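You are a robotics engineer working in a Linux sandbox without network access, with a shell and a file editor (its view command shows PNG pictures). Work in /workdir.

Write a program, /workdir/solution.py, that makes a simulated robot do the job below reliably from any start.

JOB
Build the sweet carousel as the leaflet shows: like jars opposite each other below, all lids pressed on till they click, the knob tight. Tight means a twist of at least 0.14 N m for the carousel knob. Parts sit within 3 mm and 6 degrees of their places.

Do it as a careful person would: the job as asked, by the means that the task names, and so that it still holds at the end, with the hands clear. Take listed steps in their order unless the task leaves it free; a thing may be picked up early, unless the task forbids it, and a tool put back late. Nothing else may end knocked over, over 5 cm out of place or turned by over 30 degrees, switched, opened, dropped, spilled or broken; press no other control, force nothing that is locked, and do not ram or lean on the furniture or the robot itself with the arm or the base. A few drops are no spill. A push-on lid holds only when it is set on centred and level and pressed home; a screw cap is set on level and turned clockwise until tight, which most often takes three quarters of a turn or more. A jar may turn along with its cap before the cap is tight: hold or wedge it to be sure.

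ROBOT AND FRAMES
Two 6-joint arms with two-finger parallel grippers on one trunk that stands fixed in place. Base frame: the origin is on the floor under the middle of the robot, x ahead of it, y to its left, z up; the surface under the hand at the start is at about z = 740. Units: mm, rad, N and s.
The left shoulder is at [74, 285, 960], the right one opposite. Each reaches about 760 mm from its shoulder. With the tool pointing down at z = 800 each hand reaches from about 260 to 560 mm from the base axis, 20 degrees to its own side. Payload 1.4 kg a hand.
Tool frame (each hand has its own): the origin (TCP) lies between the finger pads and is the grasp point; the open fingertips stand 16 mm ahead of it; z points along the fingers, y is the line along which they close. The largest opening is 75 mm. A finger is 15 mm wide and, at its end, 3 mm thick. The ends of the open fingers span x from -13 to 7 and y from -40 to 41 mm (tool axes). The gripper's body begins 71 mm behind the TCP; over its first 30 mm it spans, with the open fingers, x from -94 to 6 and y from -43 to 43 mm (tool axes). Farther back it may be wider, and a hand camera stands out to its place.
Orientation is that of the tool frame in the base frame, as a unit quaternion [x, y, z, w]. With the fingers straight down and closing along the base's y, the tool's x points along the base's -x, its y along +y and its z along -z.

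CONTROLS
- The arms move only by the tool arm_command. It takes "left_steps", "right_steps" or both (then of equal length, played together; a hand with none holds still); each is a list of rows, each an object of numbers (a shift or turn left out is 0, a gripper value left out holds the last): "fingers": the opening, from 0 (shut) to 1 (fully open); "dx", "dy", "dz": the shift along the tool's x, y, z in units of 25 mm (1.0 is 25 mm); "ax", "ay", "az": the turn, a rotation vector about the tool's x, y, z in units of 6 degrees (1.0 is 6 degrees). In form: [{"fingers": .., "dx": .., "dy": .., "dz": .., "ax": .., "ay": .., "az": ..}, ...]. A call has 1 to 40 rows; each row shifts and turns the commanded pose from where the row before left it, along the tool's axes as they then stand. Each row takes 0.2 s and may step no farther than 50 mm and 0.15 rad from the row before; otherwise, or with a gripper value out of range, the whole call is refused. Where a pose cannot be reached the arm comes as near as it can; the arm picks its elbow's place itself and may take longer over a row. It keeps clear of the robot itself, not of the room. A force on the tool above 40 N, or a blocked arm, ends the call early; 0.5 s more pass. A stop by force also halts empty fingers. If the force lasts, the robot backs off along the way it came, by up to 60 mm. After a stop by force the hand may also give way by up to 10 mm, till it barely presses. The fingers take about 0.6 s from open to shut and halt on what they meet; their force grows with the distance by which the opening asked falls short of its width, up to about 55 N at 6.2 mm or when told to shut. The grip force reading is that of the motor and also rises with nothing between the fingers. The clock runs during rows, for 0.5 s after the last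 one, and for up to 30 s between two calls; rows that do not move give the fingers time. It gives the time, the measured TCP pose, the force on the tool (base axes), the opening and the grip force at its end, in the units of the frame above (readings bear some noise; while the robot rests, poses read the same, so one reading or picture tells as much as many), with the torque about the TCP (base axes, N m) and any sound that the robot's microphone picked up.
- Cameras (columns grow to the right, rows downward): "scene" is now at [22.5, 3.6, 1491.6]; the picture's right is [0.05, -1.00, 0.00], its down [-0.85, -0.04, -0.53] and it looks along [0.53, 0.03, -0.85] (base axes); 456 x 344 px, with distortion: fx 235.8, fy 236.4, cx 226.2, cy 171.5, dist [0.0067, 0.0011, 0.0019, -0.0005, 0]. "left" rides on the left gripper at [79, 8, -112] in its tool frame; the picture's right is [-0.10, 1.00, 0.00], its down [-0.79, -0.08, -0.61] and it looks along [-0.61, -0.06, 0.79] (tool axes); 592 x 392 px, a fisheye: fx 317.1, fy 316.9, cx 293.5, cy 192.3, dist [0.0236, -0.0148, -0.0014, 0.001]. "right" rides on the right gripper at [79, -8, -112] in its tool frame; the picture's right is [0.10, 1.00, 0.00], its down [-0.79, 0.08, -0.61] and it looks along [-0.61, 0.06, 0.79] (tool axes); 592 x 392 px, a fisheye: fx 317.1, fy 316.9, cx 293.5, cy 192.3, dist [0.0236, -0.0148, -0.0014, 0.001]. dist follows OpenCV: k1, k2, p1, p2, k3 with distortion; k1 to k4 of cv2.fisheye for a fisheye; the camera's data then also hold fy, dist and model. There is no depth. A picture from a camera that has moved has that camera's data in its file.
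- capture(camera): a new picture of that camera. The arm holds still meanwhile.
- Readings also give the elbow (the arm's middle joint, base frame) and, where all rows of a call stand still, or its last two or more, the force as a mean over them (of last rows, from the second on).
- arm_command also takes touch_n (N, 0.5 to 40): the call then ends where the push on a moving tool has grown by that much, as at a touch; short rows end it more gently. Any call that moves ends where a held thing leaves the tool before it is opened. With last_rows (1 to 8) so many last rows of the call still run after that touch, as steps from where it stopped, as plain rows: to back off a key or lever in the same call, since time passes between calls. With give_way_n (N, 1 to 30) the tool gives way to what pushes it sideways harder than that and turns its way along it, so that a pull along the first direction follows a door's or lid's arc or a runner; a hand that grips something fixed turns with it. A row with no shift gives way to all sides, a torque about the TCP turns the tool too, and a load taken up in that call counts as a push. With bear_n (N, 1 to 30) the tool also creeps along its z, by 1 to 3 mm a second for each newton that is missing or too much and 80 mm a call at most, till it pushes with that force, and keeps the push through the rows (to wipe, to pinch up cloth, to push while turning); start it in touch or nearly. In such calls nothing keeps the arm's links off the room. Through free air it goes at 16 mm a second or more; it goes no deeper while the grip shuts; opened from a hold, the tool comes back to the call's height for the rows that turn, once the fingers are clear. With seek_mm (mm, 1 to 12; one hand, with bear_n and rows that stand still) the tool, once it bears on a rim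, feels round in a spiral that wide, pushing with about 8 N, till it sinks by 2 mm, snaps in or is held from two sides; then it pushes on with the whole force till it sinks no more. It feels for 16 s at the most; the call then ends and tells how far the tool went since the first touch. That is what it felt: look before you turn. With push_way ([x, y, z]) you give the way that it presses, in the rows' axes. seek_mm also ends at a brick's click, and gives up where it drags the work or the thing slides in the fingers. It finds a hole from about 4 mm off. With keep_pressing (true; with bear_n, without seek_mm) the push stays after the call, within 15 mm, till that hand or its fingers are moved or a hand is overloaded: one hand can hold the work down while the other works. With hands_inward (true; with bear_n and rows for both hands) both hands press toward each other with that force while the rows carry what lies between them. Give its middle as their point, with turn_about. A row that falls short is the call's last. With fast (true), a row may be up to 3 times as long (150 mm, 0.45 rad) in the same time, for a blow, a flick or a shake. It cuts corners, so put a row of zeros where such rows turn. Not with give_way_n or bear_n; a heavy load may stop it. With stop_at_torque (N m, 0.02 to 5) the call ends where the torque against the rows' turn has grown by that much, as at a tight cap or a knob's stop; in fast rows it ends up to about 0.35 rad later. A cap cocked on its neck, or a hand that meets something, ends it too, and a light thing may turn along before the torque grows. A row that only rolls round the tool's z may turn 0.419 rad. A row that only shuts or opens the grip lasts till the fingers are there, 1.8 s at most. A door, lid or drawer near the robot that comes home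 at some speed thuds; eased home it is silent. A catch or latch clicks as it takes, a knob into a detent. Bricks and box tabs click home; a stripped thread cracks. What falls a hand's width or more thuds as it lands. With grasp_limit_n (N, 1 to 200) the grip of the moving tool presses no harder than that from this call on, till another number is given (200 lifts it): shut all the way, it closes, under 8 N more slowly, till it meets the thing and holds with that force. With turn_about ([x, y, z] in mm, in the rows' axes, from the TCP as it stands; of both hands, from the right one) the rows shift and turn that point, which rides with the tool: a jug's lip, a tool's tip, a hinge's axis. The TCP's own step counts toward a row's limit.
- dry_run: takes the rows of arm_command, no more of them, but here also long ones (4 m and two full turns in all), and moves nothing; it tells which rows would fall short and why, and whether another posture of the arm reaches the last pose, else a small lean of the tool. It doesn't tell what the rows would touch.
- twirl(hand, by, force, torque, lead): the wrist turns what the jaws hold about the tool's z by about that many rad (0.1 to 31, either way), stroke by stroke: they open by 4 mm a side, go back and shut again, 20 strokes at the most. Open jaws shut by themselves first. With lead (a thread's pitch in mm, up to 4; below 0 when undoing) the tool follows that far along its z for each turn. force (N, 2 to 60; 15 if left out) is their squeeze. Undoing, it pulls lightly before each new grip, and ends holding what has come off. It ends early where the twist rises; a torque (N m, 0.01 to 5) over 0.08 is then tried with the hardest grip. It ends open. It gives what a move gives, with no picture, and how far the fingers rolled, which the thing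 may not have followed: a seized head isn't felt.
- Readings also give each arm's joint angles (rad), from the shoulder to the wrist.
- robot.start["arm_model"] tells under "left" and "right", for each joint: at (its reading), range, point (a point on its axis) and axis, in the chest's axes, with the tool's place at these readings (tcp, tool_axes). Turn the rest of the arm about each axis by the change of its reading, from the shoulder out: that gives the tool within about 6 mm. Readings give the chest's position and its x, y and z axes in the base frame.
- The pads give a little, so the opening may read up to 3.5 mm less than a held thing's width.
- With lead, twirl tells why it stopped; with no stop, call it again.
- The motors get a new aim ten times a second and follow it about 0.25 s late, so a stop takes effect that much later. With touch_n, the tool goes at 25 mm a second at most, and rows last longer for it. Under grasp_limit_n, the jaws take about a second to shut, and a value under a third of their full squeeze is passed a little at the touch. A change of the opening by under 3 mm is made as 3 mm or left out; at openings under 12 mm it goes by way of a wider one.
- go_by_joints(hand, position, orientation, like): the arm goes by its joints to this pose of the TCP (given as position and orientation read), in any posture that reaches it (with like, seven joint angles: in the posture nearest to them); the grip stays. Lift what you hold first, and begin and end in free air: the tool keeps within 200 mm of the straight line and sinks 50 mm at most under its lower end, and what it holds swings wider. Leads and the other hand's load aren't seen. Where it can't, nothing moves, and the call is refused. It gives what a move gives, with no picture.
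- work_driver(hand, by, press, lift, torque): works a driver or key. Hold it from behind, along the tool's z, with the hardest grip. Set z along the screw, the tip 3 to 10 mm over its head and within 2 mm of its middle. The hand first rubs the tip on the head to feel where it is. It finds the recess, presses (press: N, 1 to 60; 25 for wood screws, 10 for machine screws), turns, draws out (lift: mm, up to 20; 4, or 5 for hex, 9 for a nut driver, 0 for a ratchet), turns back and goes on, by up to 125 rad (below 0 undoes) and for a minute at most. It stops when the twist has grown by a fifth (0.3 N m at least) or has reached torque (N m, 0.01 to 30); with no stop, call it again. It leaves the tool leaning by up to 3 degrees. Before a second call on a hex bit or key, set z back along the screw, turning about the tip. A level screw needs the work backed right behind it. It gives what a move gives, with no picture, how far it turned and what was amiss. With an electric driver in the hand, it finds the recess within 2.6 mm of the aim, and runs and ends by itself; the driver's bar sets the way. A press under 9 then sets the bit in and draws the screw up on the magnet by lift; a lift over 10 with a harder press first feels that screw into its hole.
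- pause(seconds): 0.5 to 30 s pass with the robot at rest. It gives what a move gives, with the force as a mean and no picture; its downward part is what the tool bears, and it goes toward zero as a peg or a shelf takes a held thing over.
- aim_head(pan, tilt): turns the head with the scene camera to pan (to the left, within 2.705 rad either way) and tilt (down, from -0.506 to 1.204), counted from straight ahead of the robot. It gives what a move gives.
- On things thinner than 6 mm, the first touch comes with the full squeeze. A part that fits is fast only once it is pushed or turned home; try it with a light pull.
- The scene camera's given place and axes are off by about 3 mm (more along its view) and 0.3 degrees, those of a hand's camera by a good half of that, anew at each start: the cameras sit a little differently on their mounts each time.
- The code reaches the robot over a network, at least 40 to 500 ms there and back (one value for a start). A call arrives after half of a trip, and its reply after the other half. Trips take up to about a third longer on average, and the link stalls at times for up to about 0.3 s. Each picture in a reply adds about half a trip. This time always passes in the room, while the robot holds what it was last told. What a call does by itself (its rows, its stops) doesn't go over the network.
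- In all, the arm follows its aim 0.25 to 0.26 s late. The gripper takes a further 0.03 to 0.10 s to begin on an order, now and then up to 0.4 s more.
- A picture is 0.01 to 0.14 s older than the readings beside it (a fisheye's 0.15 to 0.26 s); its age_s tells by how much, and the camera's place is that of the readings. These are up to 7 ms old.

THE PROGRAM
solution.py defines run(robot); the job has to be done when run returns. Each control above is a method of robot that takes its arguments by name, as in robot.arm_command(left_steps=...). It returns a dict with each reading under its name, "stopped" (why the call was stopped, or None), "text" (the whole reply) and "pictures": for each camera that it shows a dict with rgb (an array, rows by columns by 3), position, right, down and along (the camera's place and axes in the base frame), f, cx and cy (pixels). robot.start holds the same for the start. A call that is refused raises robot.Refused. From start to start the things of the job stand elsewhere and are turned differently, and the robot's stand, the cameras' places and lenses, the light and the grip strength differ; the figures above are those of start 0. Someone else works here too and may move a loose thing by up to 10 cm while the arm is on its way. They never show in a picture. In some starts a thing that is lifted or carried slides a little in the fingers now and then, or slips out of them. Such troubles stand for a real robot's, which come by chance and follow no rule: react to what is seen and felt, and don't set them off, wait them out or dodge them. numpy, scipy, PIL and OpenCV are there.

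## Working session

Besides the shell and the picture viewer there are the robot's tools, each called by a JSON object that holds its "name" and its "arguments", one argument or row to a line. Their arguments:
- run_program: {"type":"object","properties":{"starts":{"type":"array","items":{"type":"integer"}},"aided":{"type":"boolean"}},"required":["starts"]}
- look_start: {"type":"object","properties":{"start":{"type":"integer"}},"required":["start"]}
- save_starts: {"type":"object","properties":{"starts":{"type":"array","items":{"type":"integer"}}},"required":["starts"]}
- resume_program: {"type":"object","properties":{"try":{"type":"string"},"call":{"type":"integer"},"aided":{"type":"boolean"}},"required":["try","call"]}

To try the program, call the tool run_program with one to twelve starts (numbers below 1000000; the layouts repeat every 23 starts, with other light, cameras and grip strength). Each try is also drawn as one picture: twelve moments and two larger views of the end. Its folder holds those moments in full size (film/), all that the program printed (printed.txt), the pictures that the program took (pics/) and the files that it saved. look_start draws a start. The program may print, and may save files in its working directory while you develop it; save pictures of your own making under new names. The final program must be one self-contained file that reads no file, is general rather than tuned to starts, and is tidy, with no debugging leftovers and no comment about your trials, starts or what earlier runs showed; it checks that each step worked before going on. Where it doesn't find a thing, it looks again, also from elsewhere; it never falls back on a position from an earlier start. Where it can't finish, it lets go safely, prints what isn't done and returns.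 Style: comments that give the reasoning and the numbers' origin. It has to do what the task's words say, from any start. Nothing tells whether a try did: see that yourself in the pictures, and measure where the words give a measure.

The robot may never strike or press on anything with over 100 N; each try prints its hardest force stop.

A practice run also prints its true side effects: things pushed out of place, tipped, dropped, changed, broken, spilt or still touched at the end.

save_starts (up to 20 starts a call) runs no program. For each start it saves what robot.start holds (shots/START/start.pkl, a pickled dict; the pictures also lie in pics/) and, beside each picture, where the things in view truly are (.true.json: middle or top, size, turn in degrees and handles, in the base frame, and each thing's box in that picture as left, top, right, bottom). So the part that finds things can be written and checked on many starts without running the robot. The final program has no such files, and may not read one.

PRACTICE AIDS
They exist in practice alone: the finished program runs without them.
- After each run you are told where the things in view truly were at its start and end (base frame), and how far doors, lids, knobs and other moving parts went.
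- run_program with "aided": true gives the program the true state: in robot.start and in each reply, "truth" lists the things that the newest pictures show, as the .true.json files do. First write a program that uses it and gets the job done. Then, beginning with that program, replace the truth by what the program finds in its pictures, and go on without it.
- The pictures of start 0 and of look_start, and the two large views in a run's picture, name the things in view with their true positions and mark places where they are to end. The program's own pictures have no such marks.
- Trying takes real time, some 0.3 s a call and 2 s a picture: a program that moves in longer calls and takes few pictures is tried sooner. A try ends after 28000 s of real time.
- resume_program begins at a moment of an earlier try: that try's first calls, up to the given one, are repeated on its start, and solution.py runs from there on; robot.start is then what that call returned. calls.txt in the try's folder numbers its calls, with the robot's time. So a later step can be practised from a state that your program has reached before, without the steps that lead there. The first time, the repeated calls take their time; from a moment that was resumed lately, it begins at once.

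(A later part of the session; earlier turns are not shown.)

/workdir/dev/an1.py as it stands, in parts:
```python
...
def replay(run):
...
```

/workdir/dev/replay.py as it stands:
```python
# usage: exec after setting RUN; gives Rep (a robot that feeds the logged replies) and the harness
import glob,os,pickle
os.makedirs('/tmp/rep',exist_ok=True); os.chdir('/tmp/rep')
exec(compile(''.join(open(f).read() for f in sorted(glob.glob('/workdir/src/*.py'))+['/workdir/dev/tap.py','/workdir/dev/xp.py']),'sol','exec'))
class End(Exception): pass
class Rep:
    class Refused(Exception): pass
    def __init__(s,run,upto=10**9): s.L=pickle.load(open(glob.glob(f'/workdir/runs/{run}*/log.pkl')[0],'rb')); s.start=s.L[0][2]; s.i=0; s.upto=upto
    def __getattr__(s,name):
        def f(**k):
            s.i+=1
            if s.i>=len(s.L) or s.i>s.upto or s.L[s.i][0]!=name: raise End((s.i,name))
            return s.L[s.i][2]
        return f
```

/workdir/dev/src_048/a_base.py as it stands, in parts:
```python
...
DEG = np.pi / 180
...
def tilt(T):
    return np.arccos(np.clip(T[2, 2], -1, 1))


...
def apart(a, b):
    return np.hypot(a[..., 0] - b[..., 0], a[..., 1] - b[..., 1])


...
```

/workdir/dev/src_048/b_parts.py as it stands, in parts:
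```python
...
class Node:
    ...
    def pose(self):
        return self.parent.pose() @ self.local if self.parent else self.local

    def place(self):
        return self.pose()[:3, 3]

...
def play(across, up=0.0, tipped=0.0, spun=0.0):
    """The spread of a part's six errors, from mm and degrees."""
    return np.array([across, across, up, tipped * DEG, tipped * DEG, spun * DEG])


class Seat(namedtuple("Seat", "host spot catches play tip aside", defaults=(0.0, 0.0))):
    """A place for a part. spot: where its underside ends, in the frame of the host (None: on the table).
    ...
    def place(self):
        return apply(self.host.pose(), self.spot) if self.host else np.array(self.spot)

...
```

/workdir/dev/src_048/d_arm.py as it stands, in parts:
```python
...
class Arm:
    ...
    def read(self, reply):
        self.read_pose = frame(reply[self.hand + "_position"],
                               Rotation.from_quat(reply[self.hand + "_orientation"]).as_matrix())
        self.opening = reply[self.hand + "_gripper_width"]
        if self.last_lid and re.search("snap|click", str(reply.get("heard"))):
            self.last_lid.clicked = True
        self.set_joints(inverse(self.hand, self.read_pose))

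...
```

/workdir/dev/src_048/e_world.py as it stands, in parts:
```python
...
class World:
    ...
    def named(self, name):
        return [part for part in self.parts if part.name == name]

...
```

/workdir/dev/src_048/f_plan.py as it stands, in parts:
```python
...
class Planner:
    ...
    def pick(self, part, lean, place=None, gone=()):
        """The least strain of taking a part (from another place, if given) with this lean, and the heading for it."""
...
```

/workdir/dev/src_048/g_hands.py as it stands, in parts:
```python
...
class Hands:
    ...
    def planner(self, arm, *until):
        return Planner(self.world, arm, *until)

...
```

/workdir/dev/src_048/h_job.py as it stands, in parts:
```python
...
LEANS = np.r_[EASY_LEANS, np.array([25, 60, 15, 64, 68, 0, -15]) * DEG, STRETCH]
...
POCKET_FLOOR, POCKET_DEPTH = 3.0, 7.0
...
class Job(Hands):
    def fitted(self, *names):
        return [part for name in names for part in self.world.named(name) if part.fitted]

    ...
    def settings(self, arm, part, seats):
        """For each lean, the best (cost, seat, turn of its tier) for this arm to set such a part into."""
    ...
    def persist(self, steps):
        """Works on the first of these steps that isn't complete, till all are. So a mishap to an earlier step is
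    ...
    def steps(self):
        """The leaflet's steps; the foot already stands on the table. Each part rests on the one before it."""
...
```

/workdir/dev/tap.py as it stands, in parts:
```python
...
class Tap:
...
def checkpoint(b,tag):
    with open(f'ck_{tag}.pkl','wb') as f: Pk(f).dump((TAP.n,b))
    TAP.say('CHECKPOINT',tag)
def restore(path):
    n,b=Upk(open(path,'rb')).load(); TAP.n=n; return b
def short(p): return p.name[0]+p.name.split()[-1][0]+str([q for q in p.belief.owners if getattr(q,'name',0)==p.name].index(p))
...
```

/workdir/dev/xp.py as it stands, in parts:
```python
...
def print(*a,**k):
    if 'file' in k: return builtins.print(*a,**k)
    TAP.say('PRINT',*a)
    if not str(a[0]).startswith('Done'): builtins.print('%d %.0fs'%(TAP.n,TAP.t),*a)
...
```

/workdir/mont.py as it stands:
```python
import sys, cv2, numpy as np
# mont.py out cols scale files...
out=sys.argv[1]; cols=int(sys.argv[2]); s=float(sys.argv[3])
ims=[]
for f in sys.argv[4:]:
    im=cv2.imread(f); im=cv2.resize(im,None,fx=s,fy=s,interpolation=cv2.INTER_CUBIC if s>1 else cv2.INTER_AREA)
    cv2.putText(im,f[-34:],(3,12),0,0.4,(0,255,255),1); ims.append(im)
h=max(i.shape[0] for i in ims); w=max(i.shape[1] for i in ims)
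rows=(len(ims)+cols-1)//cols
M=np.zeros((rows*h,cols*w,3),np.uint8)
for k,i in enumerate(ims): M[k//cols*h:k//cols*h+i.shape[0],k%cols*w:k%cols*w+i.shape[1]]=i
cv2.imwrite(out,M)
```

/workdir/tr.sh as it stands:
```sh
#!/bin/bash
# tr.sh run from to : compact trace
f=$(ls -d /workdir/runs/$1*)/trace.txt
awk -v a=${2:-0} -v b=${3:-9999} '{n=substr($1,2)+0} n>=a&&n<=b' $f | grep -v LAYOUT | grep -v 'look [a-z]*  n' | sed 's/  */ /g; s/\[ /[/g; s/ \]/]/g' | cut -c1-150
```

{"name": "run_program", "arguments": {
  "starts": [58,59,61,62,63,64,65,66,67,68,69,70],
  "aided": true
}}

```text
start 58: the program ran to its end; ended at 1612 s after 661 calls; force stops 0; side effects: none; picture: runs/048_start58/film.png
truly, at the start (base frame, mm): carousel foot middle [547.0, 164.0, 850.0], turned -93.0 degrees; nylon washer middle [553.0, -79.0, 744.0], turned -2.0 degrees; large carousel tier middle [523.0, 490.0, 755.0], turned -82.0 degrees; lemon drop jar middle [615.0, 28.0, 774.0], turned -83.0 degrees; grape drop jar middle [526.0, 6.0, 774.0], turned -178.0 degrees; lemon drop jar middle [380.0, -214.0, 774.0], turned -170.0 degrees; grape drop jar middle [605.0, -159.0, 774.0], turned 70.0 degrees; small carousel tier middle [359.0, 303.0, 770.0], turned -93.0 degrees; mint drop jar middle [290.0, 12.0, 768.0], turned 94.0 degrees; mint drop jar middle [525.0, -244.0, 768.0], turned -79.0 degrees; mint drop jar middle [508.0, -164.0, 768.0], turned -160.0 degrees; spindle sleeve middle [688.0, 172.0, 777.0], turned -43.0 degrees; large jar lid middle [436.0, 39.0, 747.0], turned 39.0 degrees; large jar lid middle [401.0, 165.0, 747.0], turned -108.0 degrees; large jar lid middle [400.0, -48.0, 747.0], turned -95.0 degrees; large jar lid middle [614.0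, -257.0, 747.0], turned -163.0 degrees
truly, at the end (base frame, mm): large carousel tier middle [548.0, 164.0, 798.0], turned 123.0 degrees; grape drop jar middle [562.0, 226.0, 821.0], turned 111.0 degrees; lemon drop jar middle [487.0, 177.0, 820.0], turned -147.0 degrees; grape drop jar middle [534.0, 103.0, 820.0], turned 151.0 degrees; small carousel tier middle [548.0, 165.0, 918.0], turned -24.0 degrees; mint drop jar middle [568.0, 116.0, 919.0], turned -77.0 degrees; mint drop jar middle [580.0, 206.0, 920.0], turned -157.0 degrees; mint drop jar middle [496.0, 174.0, 919.0], turned -48.0 degrees; large jar lid middle [534.0, 103.0, 853.0], turned 153.0 degrees; large jar lid middle [487.0, 177.0, 853.0], turned -4.0 degrees; large jar lid middle [562.0, 225.0, 855.0], turned 109.0 degrees; small jar lid middle [568.0, 116.0, 948.0], turned -40.0 degrees; small jar lid middle [496.0, 174.0, 946.0], turned 113.0 degrees; small jar lid middle [580.0, 206.0, 947.0], turned 148.0 degrees; carousel knob middle [548.0, 164.0, 965.0], turned -95.0 degrees
153 378s Trying again, as the left arm was stopped: stopped in row 6 (left hand): the held thing left the tool; the commanded pose is now the measured one.
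661 1612s end

start 59: the program ran to its end; ended at 1414 s after 575 calls; force stops 0; side effects: none; picture: runs/048_start59/film.png
truly, at the start (base frame, mm): carousel foot middle [495.0, 209.0, 850.0], turned -90.0 degrees; nylon washer middle [387.0, 142.0, 744.0], turned -174.0 degrees; large carousel tier middle [466.0, 567.0, 755.0], turned -102.0 degrees; lemon drop jar middle [541.0, 85.0, 774.0], turned -95.0 degrees; grape drop jar middle [313.0, -109.0, 774.0], turned -2.0 degrees; lemon drop jar middle [611.0, -296.0, 774.0], turned 56.0 degrees; grape drop jar middle [443.0, -217.0, 774.0], turned -58.0 degrees; small carousel tier middle [325.0, 368.0, 770.0], turned -90.0 degrees; mint drop jar middle [466.0, 55.0, 768.0], turned -92.0 degrees; mint drop jar middle [396.0, 66.0, 768.0], turned 173.0 degrees; mint drop jar middle [527.0, -201.0, 768.0], turned -23.0 degrees; spindle sleeve middle [346.0, 207.0, 777.0], turned -12.0 degrees; large jar lid middle [573.0, -98.0, 747.0], turned -97.0 degrees; large jar lid middle [481.0, -34.0, 747.0], turned 44.0 degrees; large jar lid middle [397.0, -80.0, 747.0], turned -154.0 degrees; large jar lid middle [496.0, -121.0, 747.0], turned -16.0 degrees
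truly, at the end (base frame, mm): large carousel tier middle [518.0, 296.0, 798.0], turned -42.0 degrees; lemon drop jar middle [521.0, 233.0, 820.0], turned -40.0 degrees; grape drop jar middle [454.0, 294.0, 820.0], turned 110.0 degrees; lemon drop jar middle [515.0, 360.0, 820.0], turned -39.0 degrees; small carousel tier middle [518.0, 296.0, 918.0], turned -21.0 degrees; mint drop jar middle [465.0, 300.0, 919.0], turned -135.0 degrees; mint drop jar middle [538.0, 248.0, 919.0], turned -130.0 degrees; mint drop jar middle [549.0, 338.0, 919.0], turned -141.0 degrees; large jar lid middle [521.0, 234.0, 854.0], turned -17.0 degrees; large jar lid middle [454.0, 294.0, 853.0], turned 104.0 degrees; large jar lid middle [515.0, 360.0, 853.0], turned -105.0 degrees; small jar lid middle [465.0, 300.0, 946.0], turned -100.0 degrees; small jar lid middle [538.0, 248.0, 947.0], turned -58.0 degrees; small jar lid middle [549.0, 338.0, 946.0], turned 94.0 degrees; carousel knob middle [517.0, 296.0, 965.0], turned -10.0 degrees
575 1414s end

start 61: the program ran to its end; ended at 1591 s after 634 calls; force stops 0; side effects: none; picture: runs/048_start61/film.png
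truly, at the start (base frame, mm): carousel foot middle [601.0, 144.0, 850.0], turned -94.0 degrees; nylon washer middle [365.0, -63.0, 744.0], turned 138.0 degrees; large carousel tier middle [487.0, 540.0, 755.0], turned -72.0 degrees; lemon drop jar middle [590.0, 273.0, 774.0], turned 5.0 degrees; grape drop jar middle [557.0, -46.0, 774.0], turned 11.0 degrees; lemon drop jar middle [650.0, -94.0, 774.0], turned -15.0 degrees; grape drop jar middle [618.0, -172.0, 774.0], turned -90.0 degrees; small carousel tier middle [416.0, 307.0, 770.0], turned -92.0 degrees; mint drop jar middle [411.0, 39.0, 768.0], turned 131.0 degrees; mint drop jar middle [407.0, -138.0, 768.0], turned 161.0 degrees; mint drop jar middle [578.0, -312.0, 768.0], turned -99.0 degrees; spindle sleeve middle [547.0, 361.0, 777.0], turned 9.0 degrees; large jar lid middle [471.0, 139.0, 747.0], turned 0.0 degrees; large jar lid middle [330.0, 147.0, 747.0], turned -165.0 degrees; large jar lid middle [473.0, -65.0, 747.0], turned 13.0 degrees; large jar lid middle [638.0, 17.0, 747.0], turned -137.0 degrees
truly, at the end (base frame, mm): large carousel tier middle [601.0, 144.0, 798.0], turned -55.0 degrees; lemon drop jar middle [539.0, 156.0, 820.0], turned 135.0 degrees; grape drop jar middle [590.0, 83.0, 821.0], turned 149.0 degrees; grape drop jar middle [612.0, 206.0, 820.0], turned 126.0 degrees; small carousel tier middle [601.0, 143.0, 918.0], turned -159.0 degrees; mint drop jar middle [551.0, 164.0, 919.0], turned 143.0 degrees; mint drop jar middle [644.0, 174.0, 919.0], turned 118.0 degrees; mint drop jar middle [607.0, 92.0, 920.0], turned -7.0 degrees; large jar lid middle [590.0, 83.0, 854.0], turned 130.0 degrees; large jar lid middle [539.0, 157.0, 853.0], turned -53.0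 degrees; large jar lid middle [612.0, 206.0, 853.0], turned 27.0 degrees; small jar lid middle [607.0, 92.0, 947.0], turned -19.0 degrees; small jar lid middle [644.0, 174.0, 946.0], turned -88.0 degrees; small jar lid middle [551.0, 164.0, 946.0], turned 60.0 degrees; carousel knob middle [601.0, 144.0, 965.0], turned 64.0 degrees
446 1168s Trying again, as the left arm was stopped: stopped in row 6 (left hand): the held thing left the tool; the commanded pose is now the measured one.
634 1591s end

start 62: the program ran to its end; ended at 1614 s after 617 calls; force stops 0; side effects: none; picture: runs/048_start62/film.png
truly, at the start (base frame, mm): carousel foot middle [522.0, 182.0, 850.0], turned -90.0 degrees; nylon washer middle [376.0, 509.0, 744.0], turned 20.0 degrees; large carousel tier middle [522.0, 530.0, 755.0], turned -95.0 degrees; lemon drop jar middle [522.0, 366.0, 774.0], turned 18.0 degrees; grape drop jar middle [613.0, -80.0, 774.0], turned 168.0 degrees; lemon drop jar middle [326.0, -154.0, 774.0], turned -90.0 degrees; grape drop jar middle [596.0, -180.0, 774.0], turned -77.0 degrees; small carousel tier middle [353.0, 369.0, 770.0], turned -91.0 degrees; mint drop jar middle [316.0, 101.0, 768.0], turned -122.0 degrees; mint drop jar middle [696.0, 175.0, 768.0], turned 17.0 degrees; mint drop jar middle [517.0, -271.0, 768.0], turned 41.0 degrees; spindle sleeve middle [313.0, 191.0, 777.0], turned 46.0 degrees; large jar lid middle [530.0, 17.0, 747.0], turned 178.0 degrees; large jar lid middle [414.0, -278.0, 747.0], turned -7.0 degrees; large jar lid middle [418.0, -12.0, 747.0], turned 155.0 degrees; large jar lid middle [450.0, -123.0, 747.0], turned -49.0 degrees
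truly, at the end (base frame, mm): large carousel tier middle [523.0, 181.0, 798.0], turned -142.0 degrees; lemon drop jar middle [461.0, 190.0, 820.0], turned 25.0 degrees; grape drop jar middle [532.0, 244.0, 820.0], turned -173.0 degrees; grape drop jar middle [514.0, 119.0, 820.0], turned 6.0 degrees; small carousel tier middle [523.0, 181.0, 918.0], turned -64.0 degrees; mint drop jar middle [507.0, 132.0, 919.0], turned -49.0 degrees; mint drop jar middle [489.0, 222.0, 919.0], turned -86.0 degrees; mint drop jar middle [574.0, 190.0, 919.0], turned -146.0 degrees; large jar lid middle [514.0, 119.0, 854.0], turned -103.0 degrees; large jar lid middle [532.0, 244.0, 853.0], turned -89.0 degrees; large jar lid middle [460.0, 190.0, 853.0], turned -39.0 degrees; small jar lid middle [489.0, 222.0, 946.0], turned -34.0 degrees; small jar lid middle [574.0, 190.0, 947.0], turned 153.0 degrees; small jar lid middle [507.0, 132.0, 947.0], turned 99.0 degrees; carousel knob middle [522.0, 182.0, 965.0], turned -105.0 degrees
617 1614s end

start 63: the program ran to its end; ended at 1373 s after 628 calls; force stops 0; side effects: none; picture: runs/048_start63/film.png
truly, at the start (base frame, mm): carousel foot middle [536.0, 136.0, 850.0], turned -100.0 degrees; nylon washer middle [375.0, 76.0, 744.0], turned -91.0 degrees; large carousel tier middle [419.0, 526.0, 755.0], turned 0.0 degrees; lemon drop jar middle [369.0, -14.0, 774.0], turned 65.0 degrees; grape drop jar middle [607.0, -42.0, 774.0], turned 11.0 degrees; lemon drop jar middle [578.0, -133.0, 774.0], turned 146.0 degrees; grape drop jar middle [606.0, -215.0, 774.0], turned -93.0 degrees; small carousel tier middle [383.0, 328.0, 770.0], turned -90.0 degrees; mint drop jar middle [515.0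, -13.0, 768.0], turned -97.0 degrees; mint drop jar middle [463.0, -144.0, 768.0], turned -119.0 degrees; mint drop jar middle [584.0, -338.0, 768.0], turned 106.0 degrees; spindle sleeve middle [604.0, 323.0, 777.0], turned -162.0 degrees; large jar lid middle [536.0, 341.0, 747.0], turned 99.0 degrees; large jar lid middle [444.0, 2.0, 747.0], turned 86.0 degrees; large jar lid middle [429.0, -252.0, 747.0], turned 40.0 degrees; large jar lid middle [412.0, 134.0, 747.0], turned 1.0 degrees
truly, at the end (base frame, mm): large carousel tier middle [537.0, 136.0, 798.0], turned -151.0 degrees; lemon drop jar middle [555.0, 197.0, 820.0], turned 21.0 degrees; grape drop jar middle [476.0, 154.0, 820.0], turned 21.0 degrees; lemon drop jar middle [520.0, 74.0, 820.0], turned -97.0 degrees; small carousel tier middle [537.0, 136.0, 918.0], turned -28.0 degrees; mint drop jar middle [572.0, 174.0, 919.0], turned 147.0 degrees; mint drop jar middle [487.0, 148.0, 919.0], turned -11.0 degrees; mint drop jar middle [554.0, 86.0, 919.0], turned -74.0 degrees; large jar lid middle [476.0, 154.0, 853.0], turned 145.0 degrees; large jar lid middle [520.0, 74.0, 853.0], turned -171.0 degrees; large jar lid middle [555.0, 197.0, 853.0], turned -91.0 degrees; small jar lid middle [487.0, 148.0, 946.0], turned 67.0 degrees; small jar lid middle [554.0, 86.0, 946.0], turned -60.0 degrees; small jar lid middle [572.0, 174.0, 946.0], turned 37.0 degrees; carousel knob middle [537.0, 136.0, 965.0], turned -73.0 degrees
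94 199s Trying again, as the right arm was stopped: stopped in row 8 (right hand): the held thing left the tool; the commanded pose is now the measured one.
134 269s Trying again, as the right arm was stopped: stopped in row 7 (right hand): the held thing left the tool; the commanded pose is now the measured one.
628 1373s end

start 64: the program ran to its end; ended at 1156 s after 461 calls; force stops 0; side effects: none; picture: runs/048_start64/film.png
truly, at the start (base frame, mm): carousel foot middle [565.0, -8.0, 850.0], turned -84.0 degrees; nylon washer middle [423.0, -4.0, 744.0], turned 145.0 degrees; large carousel tier middle [562.0, 342.0, 755.0], turned -83.0 degrees; lemon drop jar middle [539.0, -145.0, 774.0], turned -125.0 degrees; grape drop jar middle [548.0, -324.0, 774.0], turned 70.0 degrees; lemon drop jar middle [652.0, -337.0, 774.0], turned -70.0 degrees; grape drop jar middle [600.0, -502.0, 774.0], turned -51.0 degrees; small carousel tier middle [425.0, 168.0, 770.0], turned -90.0 degrees; mint drop jar middle [521.0, -230.0, 768.0], turned 8.0 degrees; mint drop jar middle [368.0, -150.0, 768.0], turned 82.0 degrees; mint drop jar middle [478.0, -466.0, 768.0], turned -132.0 degrees; spindle sleeve middle [610.0, 120.0, 777.0], turned -99.0 degrees; large jar lid middle [391.0, -80.0, 747.0], turned -1.0 degrees; large jar lid middle [667.0, -240.0, 747.0], turned -20.0 degrees; large jar lid middle [346.0, -227.0, 747.0], turned 169.0 degrees; large jar lid middle [419.0, -362.0, 747.0], turned -94.0 degrees
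truly, at the end (base frame, mm): carousel foot middle [565.0, -8.0, 850.0], turned -84.0 degrees; large carousel tier middle [565.0, -9.0, 798.0], turned -101.0 degrees; grape drop jar middle [618.0, 28.0, 820.0], turned -64.0 degrees; lemon drop jar middle [530.0, 44.0, 820.0], turned -93.0 degrees; grape drop jar middle [512.0, -45.0, 820.0], turned 14.0 degrees; small carousel tier middle [565.0, -8.0, 918.0], turned -114.0 degrees; mint drop jar middle [521.0, -230.0, 768.0], turned 8.0 degrees; mint drop jar middle [516.0, -27.0, 919.0], turned 87.0 degrees; mint drop jar middle [478.0, -466.0, 768.0], turned -132.0 degrees; large jar lid middle [618.0, 28.0, 853.0], turned -165.0 degrees; large jar lid middle [512.0, -45.0, 854.0], turned 169.0 degrees; large jar lid middle [530.0, 44.0, 853.0], turned -98.0 degrees; small jar lid middle [471.0, -298.0, 747.0], turned -73.0 degrees; small jar lid middle [445.0, -226.0, 747.0], turned -8.0 degrees; small jar lid middle [645.0, -415.0, 747.0], turned 27.0 degrees; carousel knob middle [565.0, -8.0, 965.0], turned -134.0 degrees
70 179s Trying again, as the right arm was stopped: stopped in row 5 (right hand): the held thing left the tool; the commanded pose is now the measured one.
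452 1134s Trying again, as no arm can bring the mint jar to its place.
454 1138s Trying again, as no arm can bring the mint jar to its place.
456 1142s Trying again, as no arm can bring the mint jar to its place.
458 1147s Trying again, as no arm can bring the mint jar to its place.
460 1152s GIVING UP no arm can bring the mint jar to its place
461 1156s end

start 65: the program ran to its end; ended at 1388 s after 597 calls; force stops 0; side effects: none; picture: runs/048_start65/film.png
truly, at the start (base frame, mm): carousel foot middle [521.0, 181.0, 850.0], turned -83.0 degrees; nylon washer middle [593.0, 386.0, 744.0], turned -177.0 degrees; large carousel tier middle [479.0, 572.0, 755.0], turned -91.0 degrees; lemon drop jar middle [609.0, 51.0, 774.0], turned -85.0 degrees; grape drop jar middle [603.0, -67.0, 774.0], turned -98.0 degrees; lemon drop jar middle [620.0, -159.0, 774.0], turned 23.0 degrees; grape drop jar middle [605.0, -292.0, 774.0], turned -22.0 degrees; small carousel tier middle [375.0, 368.0, 770.0], turned -90.0 degrees; mint drop jar middle [462.0, 46.0, 768.0], turned -134.0 degrees; mint drop jar middle [316.0, -123.0, 768.0], turned 19.0 degrees; mint drop jar middle [516.0, -99.0, 768.0], turned 30.0 degrees; spindle sleeve middle [636.0, 190.0, 777.0], turned 113.0 degrees; large jar lid middle [308.0, -232.0, 747.0], turned 36.0 degrees; large jar lid middle [381.0, 26.0, 747.0], turned 138.0 degrees; large jar lid middle [417.0, -269.0, 747.0], turned 165.0 degrees; large jar lid middle [423.0, -192.0, 747.0], turned -165.0 degrees
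truly, at the end (base frame, mm): large carousel tier middle [521.0, 180.0, 798.0], turned -141.0 degrees; lemon drop jar middle [458.0, 187.0, 820.0], turned -27.0 degrees; grape drop jar middle [528.0, 243.0, 820.0], turned -98.0 degrees; grape drop jar middle [514.0, 118.0, 821.0], turned 75.0 degrees; small carousel tier middle [521.0, 180.0, 918.0], turned 156.0 degrees; mint drop jar middle [489.0, 140.0, 919.0], turned 150.0 degrees; mint drop jar middle [573.0, 172.0, 919.0], turned -158.0 degrees; mint drop jar middle [503.0, 230.0, 919.0], turned -65.0 degrees; large jar lid middle [528.0, 243.0, 853.0], turned -96.0 degrees; large jar lid middle [458.0, 187.0, 853.0], turned -54.0 degrees; large jar lid middle [514.0, 118.0, 854.0], turned -22.0 degrees; small jar lid middle [488.0, 140.0, 947.0], turned -178.0 degrees; small jar lid middle [573.0, 172.0, 947.0], turned 85.0 degrees; small jar lid middle [503.0, 230.0, 946.0], turned -65.0 degrees; carousel knob middle [520.0, 181.0, 965.0], turned -78.0 degrees
597 1388s end

start 66: the program ran to its end; ended at 1445 s after 629 calls; force stops 0; side effects: none; picture: runs/048_start66/film.png
truly, at the start (base frame, mm): carousel foot middle [524.0, 93.0, 850.0], turned -92.0 degrees; nylon washer middle [399.0, 57.0, 744.0], turned 48.0 degrees; large carousel tier middle [555.0, 431.0, 755.0], turned -95.0 degrees; lemon drop jar middle [622.0, -36.0, 774.0], turned -107.0 degrees; grape drop jar middle [641.0, -137.0, 774.0], turned -92.0 degrees; lemon drop jar middle [612.0, -218.0, 774.0], turned -77.0 degrees; grape drop jar middle [470.0, -42.0, 774.0], turned 42.0 degrees; small carousel tier middle [425.0, 268.0, 770.0], turned -90.0 degrees; mint drop jar middle [382.0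, 125.0, 768.0], turned -153.0 degrees; mint drop jar middle [562.0, -311.0, 768.0], turned 102.0 degrees; mint drop jar middle [445.0, -326.0, 768.0], turned -168.0 degrees; spindle sleeve middle [603.0, 207.0, 777.0], turned -148.0 degrees; large jar lid middle [450.0, -204.0, 747.0], turned -139.0 degrees; large jar lid middle [365.0, -106.0, 747.0], turned -65.0 degrees; large jar lid middle [535.0, -176.0, 747.0], turned -13.0 degrees; large jar lid middle [516.0, -387.0, 747.0], turned -103.0 degrees
truly, at the end (base frame, mm): large carousel tier middle [524.0, 92.0, 798.0], turned 180.0 degrees; lemon drop jar middle [571.0, 138.0, 820.0], turned 88.0 degrees; lemon drop jar middle [478.0, 47.0, 820.0], turned -88.0 degrees; grape drop jar middle [480.0, 138.0, 820.0], turned 15.0 degrees; small carousel tier middle [524.0, 92.0, 918.0], turned -33.0 degrees; mint drop jar middle [475.0, 110.0, 919.0], turned -73.0 degrees; mint drop jar middle [563.0, 128.0, 919.0], turned 21.0 degrees; mint drop jar middle [537.0, 41.0, 919.0], turned 6.0 degrees; large jar lid middle [480.0, 138.0, 853.0], turned -22.0 degrees; large jar lid middle [478.0, 47.0, 853.0], turned -43.0 degrees; small jar lid middle [563.0, 128.0, 946.0], turned 88.0 degrees; small jar lid middle [537.0, 41.0, 947.0], turned 4.0 degrees; small jar lid middle [475.0, 110.0, 946.0], turned 169.0 degrees; carousel knob middle [524.0, 92.0, 965.0], turned 98.0 degrees
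106 275s Trying again, as the right arm was stopped: stopped in row 6 (right hand): the held thing left the tool; the commanded pose is now the measured one.
341 755s Trying again, as the left arm was stopped: stopped in row 6 (left hand): the held thing left the tool; the commanded pose is now the measured one.
629 1445s end

start 67: the program ran to its end; ended at 1269 s after 550 calls; force stops 0; side effects: none; picture: runs/048_start67/film.png
truly, at the start (base frame, mm): carousel foot middle [507.0, 82.0, 850.0], turned -94.0 degrees; nylon washer middle [474.0, 229.0, 744.0], turned -171.0 degrees; large carousel tier middle [488.0, 362.0, 755.0], turned -90.0 degrees; lemon drop jar middle [554.0, -92.0, 774.0], turned -99.0 degrees; grape drop jar middle [285.0, -389.0, 774.0], turned -163.0 degrees; lemon drop jar middle [453.0, -172.0, 774.0], turned -81.0 degrees; grape drop jar middle [526.0, -377.0, 774.0], turned 149.0 degrees; small carousel tier middle [317.0, 176.0, 770.0], turned -95.0 degrees; mint drop jar middle [473.0, -37.0, 768.0], turned -93.0 degrees; mint drop jar middle [550.0, -199.0, 768.0], turned 141.0 degrees; mint drop jar middle [240.0, -87.0, 768.0], turned -144.0 degrees; spindle sleeve middle [266.0, 343.0, 777.0], turned 85.0 degrees; large jar lid middle [438.0, -314.0, 747.0], turned -75.0 degrees; large jar lid middle [242.0, 10.0, 747.0], turned 71.0 degrees; large jar lid middle [363.0, -203.0, 747.0], turned 21.0 degrees; large jar lid middle [334.0, -291.0, 747.0], turned 6.0 degrees
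truly, at the end (base frame, mm): carousel foot middle [507.0, 82.0, 850.0], turned -94.0 degrees; large carousel tier middle [508.0, 82.0, 798.0], turned -104.0 degrees; lemon drop jar middle [542.0, 28.0, 820.0], turned -52.0 degrees; grape drop jar middle [562.0, 116.0, 821.0], turned 81.0 degrees; lemon drop jar middle [476.0, 138.0, 820.0], turned -50.0 degrees; grape drop jar middle [453.0, 49.0, 820.0], turned -143.0 degrees; small carousel tier middle [508.0, 82.0, 918.0], turned 28.0 degrees; mint drop jar middle [497.0, 133.0, 919.0], turned -176.0 degrees; mint drop jar middle [559.0, 68.0, 919.0], turned -13.0 degrees; mint drop jar middle [471.0, 46.0, 919.0], turned 12.0 degrees; spindle sleeve middle [508.0, 82.0, 850.0], turned -37.0 degrees; large jar lid middle [562.0, 116.0, 854.0], turned 130.0 degrees; large jar lid middle [475.0, 138.0, 853.0], turned -124.0 degrees; large jar lid middle [453.0, 49.0, 853.0], turned 12.0 degrees; small jar lid middle [471.0, 46.0, 946.0], turned -114.0 degrees; small jar lid middle [559.0, 68.0, 947.0], turned -124.0 degrees
550 1269s end

start 68: the program ran to its end; ended at 1544 s after 605 calls; force stops 0; side effects: none; picture: runs/048_start68/film.png
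truly, at the start (base frame, mm): carousel foot middle [463.0, 184.0, 850.0], turned -89.0 degrees; nylon washer middle [336.0, 187.0, 744.0], turned 2.0 degrees; large carousel tier middle [393.0, 620.0, 755.0], turned 89.0 degrees; lemon drop jar middle [510.0, 48.0, 774.0], turned -95.0 degrees; grape drop jar middle [542.0, -183.0, 774.0], turned 160.0 degrees; lemon drop jar middle [547.0, -87.0, 774.0], turned 4.0 degrees; grape drop jar middle [423.0, 61.0, 774.0], turned -91.0 degrees; small carousel tier middle [402.0, 379.0, 770.0], turned -104.0 degrees; mint drop jar middle [445.0, -34.0, 768.0], turned 6.0 degrees; mint drop jar middle [598.0, -304.0, 768.0], turned -89.0 degrees; mint drop jar middle [286.0, -25.0, 768.0], turned 94.0 degrees; spindle sleeve middle [350.0, 237.0, 777.0], turned -124.0 degrees; large jar lid middle [256.0, 223.0, 747.0], turned -88.0 degrees; large jar lid middle [366.0, -34.0, 747.0], turned -108.0 degrees; large jar lid middle [425.0, -140.0, 747.0], turned 32.0 degrees; large jar lid middle [306.0, -263.0, 747.0], turned -147.0 degrees
truly, at the end (base frame, mm): large carousel tier middle [463.0, 184.0, 798.0], turned -151.0 degrees; lemon drop jar middle [403.0, 201.0, 820.0], turned 118.0 degrees; grape drop jar middle [481.0, 244.0, 820.0], turned 71.0 degrees; grape drop jar middle [446.0, 123.0, 820.0], turned -36.0 degrees; small carousel tier middle [463.0, 184.0, 918.0], turned -26.0 degrees; mint drop jar middle [481.0, 135.0, 919.0], turned 172.0 degrees; mint drop jar middle [497.0, 223.0, 919.0], turned 146.0 degrees; mint drop jar middle [411.0, 195.0, 919.0], turned -138.0 degrees; large jar lid middle [403.0, 201.0, 853.0], turned 64.0 degrees; large jar lid middle [446.0, 123.0, 853.0], turned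 143.0 degrees; large jar lid middle [480.0, 244.0, 854.0], turned 96.0 degrees; small jar lid middle [497.0, 223.0, 947.0], turned -180.0 degrees; small jar lid middle [481.0, 135.0, 946.0], turned -78.0 degrees; small jar lid middle [411.0, 195.0, 946.0], turned -76.0 degrees; carousel knob middle [463.0, 184.0, 965.0], turned 120.0 degrees
605 1544s end

start 69: the program ran to its end; ended at 1325 s after 581 calls; force stops 0; side effects: none; picture: runs/048_start69/film.png
truly, at the start (base frame, mm): carousel foot middle [530.0, -7.0, 850.0], turned -87.0 degrees; nylon washer middle [340.0, 21.0, 744.0], turned 62.0 degrees; large carousel tier middle [510.0, 402.0, 755.0], turned -21.0 degrees; lemon drop jar middle [576.0, 141.0, 774.0], turned -69.0 degrees; grape drop jar middle [609.0, -131.0, 774.0], turned -95.0 degrees; lemon drop jar middle [499.0, -400.0, 774.0], turned -90.0 degrees; grape drop jar middle [559.0, -501.0, 774.0], turned 8.0 degrees; small carousel tier middle [363.0, 173.0, 770.0], turned -90.0 degrees; mint drop jar middle [589.0, -389.0, 768.0], turned -18.0 degrees; mint drop jar middle [530.0, -186.0, 768.0], turned 95.0 degrees; mint drop jar middle [350.0, -338.0, 768.0], turned 18.0 degrees; spindle sleeve middle [310.0, -91.0, 777.0], turned 125.0 degrees; large jar lid middle [397.0, -143.0, 747.0], turned -179.0 degrees; large jar lid middle [512.0, -280.0, 747.0], turned -71.0 degrees; large jar lid middle [425.0, -243.0, 747.0], turned 22.0 degrees; large jar lid middle [354.0, -422.0, 747.0], turned 66.0 degrees
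truly, at the end (base frame, mm): carousel foot middle [531.0, -7.0, 850.0], turned -87.0 degrees; large carousel tier middle [531.0, -7.0, 798.0], turned -9.0 degrees; lemon drop jar middle [480.0, -45.0, 820.0], turned -20.0 degrees; grape drop jar middle [494.0, 45.0, 820.0], turned 134.0 degrees; lemon drop jar middle [583.0, 30.0, 821.0], turned 165.0 degrees; grape drop jar middle [568.0, -60.0, 820.0], turned -169.0 degrees; small carousel tier middle [531.0, -7.0, 918.0], turned -98.0 degrees; mint drop jar middle [490.0, -39.0, 919.0], turned 90.0 degrees; mint drop jar middle [525.0, 45.0, 919.0], turned 149.0 degrees; mint drop jar middle [580.0, -26.0, 919.0], turned -114.0 degrees; spindle sleeve middle [531.0, -7.0, 850.0], turned 83.0 degrees; large jar lid middle [582.0, 29.0, 854.0], turned -178.0 degrees; large jar lid middle [494.0, 45.0, 853.0], turned -6.0 degrees; large jar lid middle [480.0, -45.0, 853.0], turned 83.0 degrees; small jar lid middle [525.0, 45.0, 948.0], turned 111.0 degrees; small jar lid middle [580.0, -26.0, 947.0], turned -165.0 degrees
581 1325s end

start 70: the program ran to its end; ended at 1316 s after 565 calls; force stops 0; side effects: none; picture: runs/048_start70/film.png
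truly, at the start (base frame, mm): carousel foot middle [455.0, 7.0, 850.0], turned -95.0 degrees; nylon washer middle [295.0, -109.0, 744.0], turned -68.0 degrees; large carousel tier middle [393.0, 415.0, 755.0], turned 43.0 degrees; lemon drop jar middle [468.0, -126.0, 774.0], turned -102.0 degrees; grape drop jar middle [508.0, -234.0, 774.0], turned -65.0 degrees; lemon drop jar middle [474.0, -326.0, 774.0], turned -92.0 degrees; grape drop jar middle [503.0, -420.0, 774.0], turned -88.0 degrees; small carousel tier middle [260.0, 171.0, 770.0], turned -89.0 degrees; mint drop jar middle [359.0, -117.0, 768.0], turned 169.0 degrees; mint drop jar middle [332.0, -476.0, 768.0], turned -106.0 degrees; mint drop jar middle [395.0, -242.0, 768.0], turned -63.0 degrees; spindle sleeve middle [437.0, 209.0, 777.0], turned -53.0 degrees; large jar lid middle [293.0, -211.0, 747.0], turned -4.0 degrees; large jar lid middle [277.0, 17.0, 747.0], turned 21.0 degrees; large jar lid middle [386.0, -349.0, 747.0], turned 34.0 degrees; large jar lid middle [225.0, -294.0, 747.0], turned -180.0 degrees
truly, at the end (base frame, mm): large carousel tier middle [456.0, 7.0, 798.0], turned -6.0 degrees; lemon drop jar middle [507.0, 46.0, 820.0], turned 79.0 degrees; grape drop jar middle [417.0, 56.0, 820.0], turned 4.0 degrees; lemon drop jar middle [407.0, -34.0, 820.0], turned -45.0 degrees; small carousel tier middle [456.0, 7.0, 918.0], turned 58.0 degrees; mint drop jar middle [507.0, 19.0, 919.0], turned 9.0 degrees; mint drop jar middle [421.0, 46.0, 919.0], turned -77.0 degrees; mint drop jar middle [441.0, -43.0, 919.0], turned 82.0 degrees; large jar lid middle [417.0, 56.0, 853.0], turned -59.0 degrees; large jar lid middle [407.0, -34.0, 853.0], turned -82.0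 degrees; small jar lid middle [441.0, -43.0, 946.0], turned 169.0 degrees; small jar lid middle [507.0, 19.0, 947.0], turned 73.0 degrees; small jar lid middle [421.0, 46.0, 946.0], turned -119.0 degrees; carousel knob middle [455.0, 7.0, 965.0], turned -2.0 degrees
565 1316s end
```

```bash
cd /workdir && ./tr.sh 048_start64 425 461 | cut -c1-200 | tail -40; python mont.py v/a.png 3 0.6 $(ls runs/048_start64/o44[0-9].jpg runs/048_start64/o45[0-3].jpg | tail -6)
```

```text
[425 1083s] stroke 0.42 [2.3 -0.4 2.2] z 209.1
[429 1090s] spin st0 0
[429 1090s] fitted kk0 [-0. -0. 0.2] tilt 0.5 share 0.90 
[429 1090s] PRINT Done the knob
[429 1090s] CHECKPOINT 7
[429 1090s] bring right mj2[370 -153 740] 38 seat[516 -28 891]
[434 1102s] reach right miss [0.3 -1.8 -1.5] hd -0 down 38 q3 2.55 err[1.7 -2.6 0.5] t0
[438 1110s] look right mj2:1.0/0 n 4
[438 1110s] inspect [-3.2 1.6 35.] sd 0.46 tilt 0.5 err[0.7 -2.3 -0.5] t0 err[1.2 -1.9 0.] t0
[440 1112s] look right mj2:1.0/0 n 7
[440 1112s] inspect [0. -1.3 13.3] sd 0.38 tilt 0.4 err[1.9 -1.9 1.7] t0 err[1.4 -1.7 -0.2] t0
[447 1123s] in [0.7 0.4 -0.4]
[447 1123s] lower [0.1 0.1 -0.5] hd 0 q3 1.39
[450 1126s] fitted mj2 [-0.3 0.6 0.4] tilt 0.2 share 1.00 err[0.7 -1.8 0.] t1
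[452 1134s] PRINT Trying again, as no arm can bring the mint jar to its place.
[454 1138s] PRINT Trying again, as no arm can bring the mint jar to its place.
[456 1142s] PRINT Trying again, as no arm can bring the mint jar to its place.
[458 1147s] PRINT Trying again, as no arm can bring the mint jar to its place.
[460 1152s] PRINT GIVING UP no arm can bring the mint jar to its place
[461 1156s] PRINT end
```

View /workdir/v/a.png

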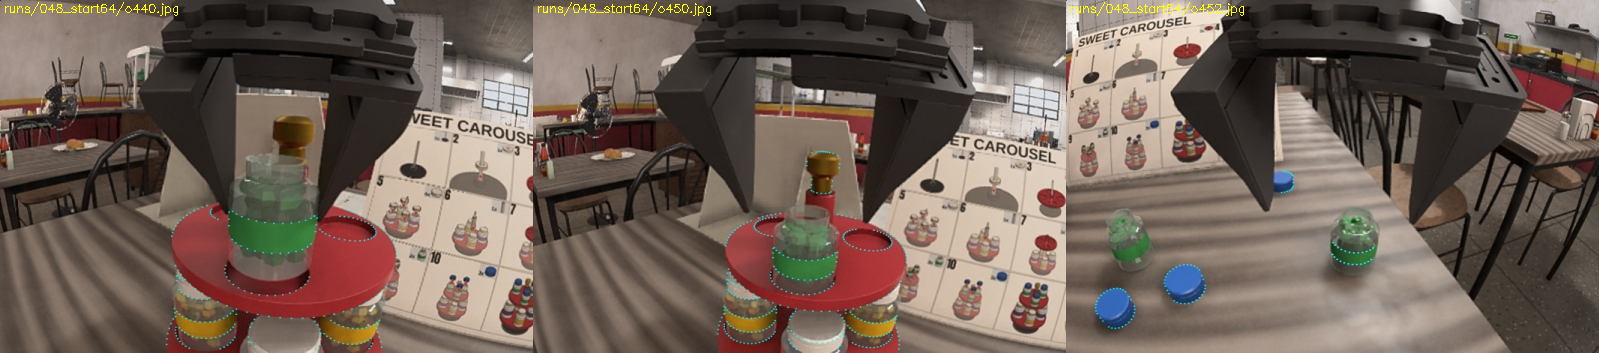

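```bash
cd /workdir && grep -n "mj[01]" runs/048_start64/trace.txt | cut -c1-170 | head -20; cat > /tmp/r.py <<'E'
exec(open('/workdir/dev/replay.py').read())
run='048_start64'; rep=Rep(run,450); TAP=Tap(rep); job=TAP.job=restore(f'/workdir/runs/{run}/ck_7.pkl'); rep.i=TAP.n
try: job.persist(job.steps()[:8])
except End as e: builtins.print('end',e)
w=job.world
for p in w.parts:
    if p.name in('mint jar','blue lid','small tier'): builtins.print(short(p),p.place(),p.lost,p.credit,p.fitted,p.origin is not None,tilt(p.pose())/DEG,p.attempts)
tier=job.fitted('small tier')[0]
pockets=[Seat(tier,np.r_[pl,POCKET_FLOOR],(POCKET_DEPTH,),play(.7,.4,.7)) for pl in tier.kind.pockets]
pockets=[s for s in pockets if apart(s.place(),np.array([516,-28]))>20]
jars=[p for p in w.named('mint jar') if not p.fitted]
for a in job.arms:
    S=job.settings(a,jars[0],pockets)
    builtins.print(a.hand,[('%.0f'%(l/DEG),'%.1f'%s[0],'%.0f'%(s[2]/DEG)) for l,s in S.items()])
    builtins.print([['%.1f'%job.planner(a).pick(p,l)[0] for l in LEANS] for p in jars])
checkpoint(job,'x')
E
python /tmp/r.py
```

```text
1:[4 10s]   look scene lt0:0.8/0*999 st0:0.8/0*999 ff0:1.0/0*999 bl0:1.0/0*999 bl1:1.0/0*999 bl2:1.0/0*999 gj0:0.9/0*999 gj1:0.9/0*999 lj0:0.8/0*999 lj1:0.8/0*999 mj0:0.8
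2:[6 24s]   look left mj1:0.0/10 mj2:1.0/0*999 kk0:0.9/0*999 n 15
3:[8 28s]   look left ff0:1.0/8 mj1:1.0/18*39 n 17
end (451, 'arm_command')
st0 [566.3  -9.1 888. ] False 3 True False 0.9632917147537187 [(<__main__.Arm object at 0x7fb2b887e850>, np.float64(0.767944870877505))]
bl0 [ 447.  -228.7  740. ] False 3 False False 0.0 []
bl1 [ 473.7 -300.2  740. ] False 3 False False 0.0 []
bl2 [ 648.8 -416.6  740. ] False 3 False False 0.0 []
mj0 [ 480.9 -468.5  740. ] False 3 False False 0.0 []
mj1 [ 481.  -468.5  740. ] False 3 False False 0.0 []
mj2 [516.7 -28.3 890.2] False 3 True False 0.9632917147537187 [(<__main__.Arm object at 0x7fb2b887e850>, np.float64(0.6632251157578453))]
left [('32', '1.7', '67'), ('38', '1.3', '0'), ('44', '0.7', '0'), ('50', '0.7', '0'), ('53', '0.6', '0'), ('56', '0.6', '0'), ('25', 'inf', '0'), ('60', '0.6', '0'), ('15', 'inf', '0'), ('64', '0.7', '0'), ('68', '0.7', '0'), ('0', 'inf', '0'), ('-15', 'inf', '0'), ('72', '0.5', '0')]
[['inf', 'inf', 'inf', 'inf', 'inf', 'inf', 'inf', 'inf', 'inf', 'inf', 'inf', 'inf', 'inf', 'inf'], ['inf', 'inf', 'inf', 'inf', 'inf', 'inf', 'inf', 'inf', 'inf', 'inf', 'inf', 'inf', 'inf', 'inf']]
right [('32', '2.0', '-111'), ('38', '1.9', '-111'), ('44', '1.9', '-111'), ('50', '1.9', '-111'), ('53', '1.9', '-111'), ('56', '1.9', '-111'), ('25', '2.3', '-111'), ('60', '1.9', '-111'), ('15', 'inf', '0'), ('64', '1.9', '-111'), ('68', '1.9', '-111'), ('0', 'inf', '0'), ('-15', 'inf', '0'), ('72', '1.9', '-111')]
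[['inf', 'inf', 'inf', 'inf', 'inf', 'inf', 'inf', 'inf', 'inf', 'inf', 'inf', 'inf', 'inf', 'inf'], ['inf', 'inf', 'inf', 'inf', 'inf', 'inf', 'inf', 'inf', 'inf', 'inf', 'inf', 'inf', 'inf', 'inf']]
```

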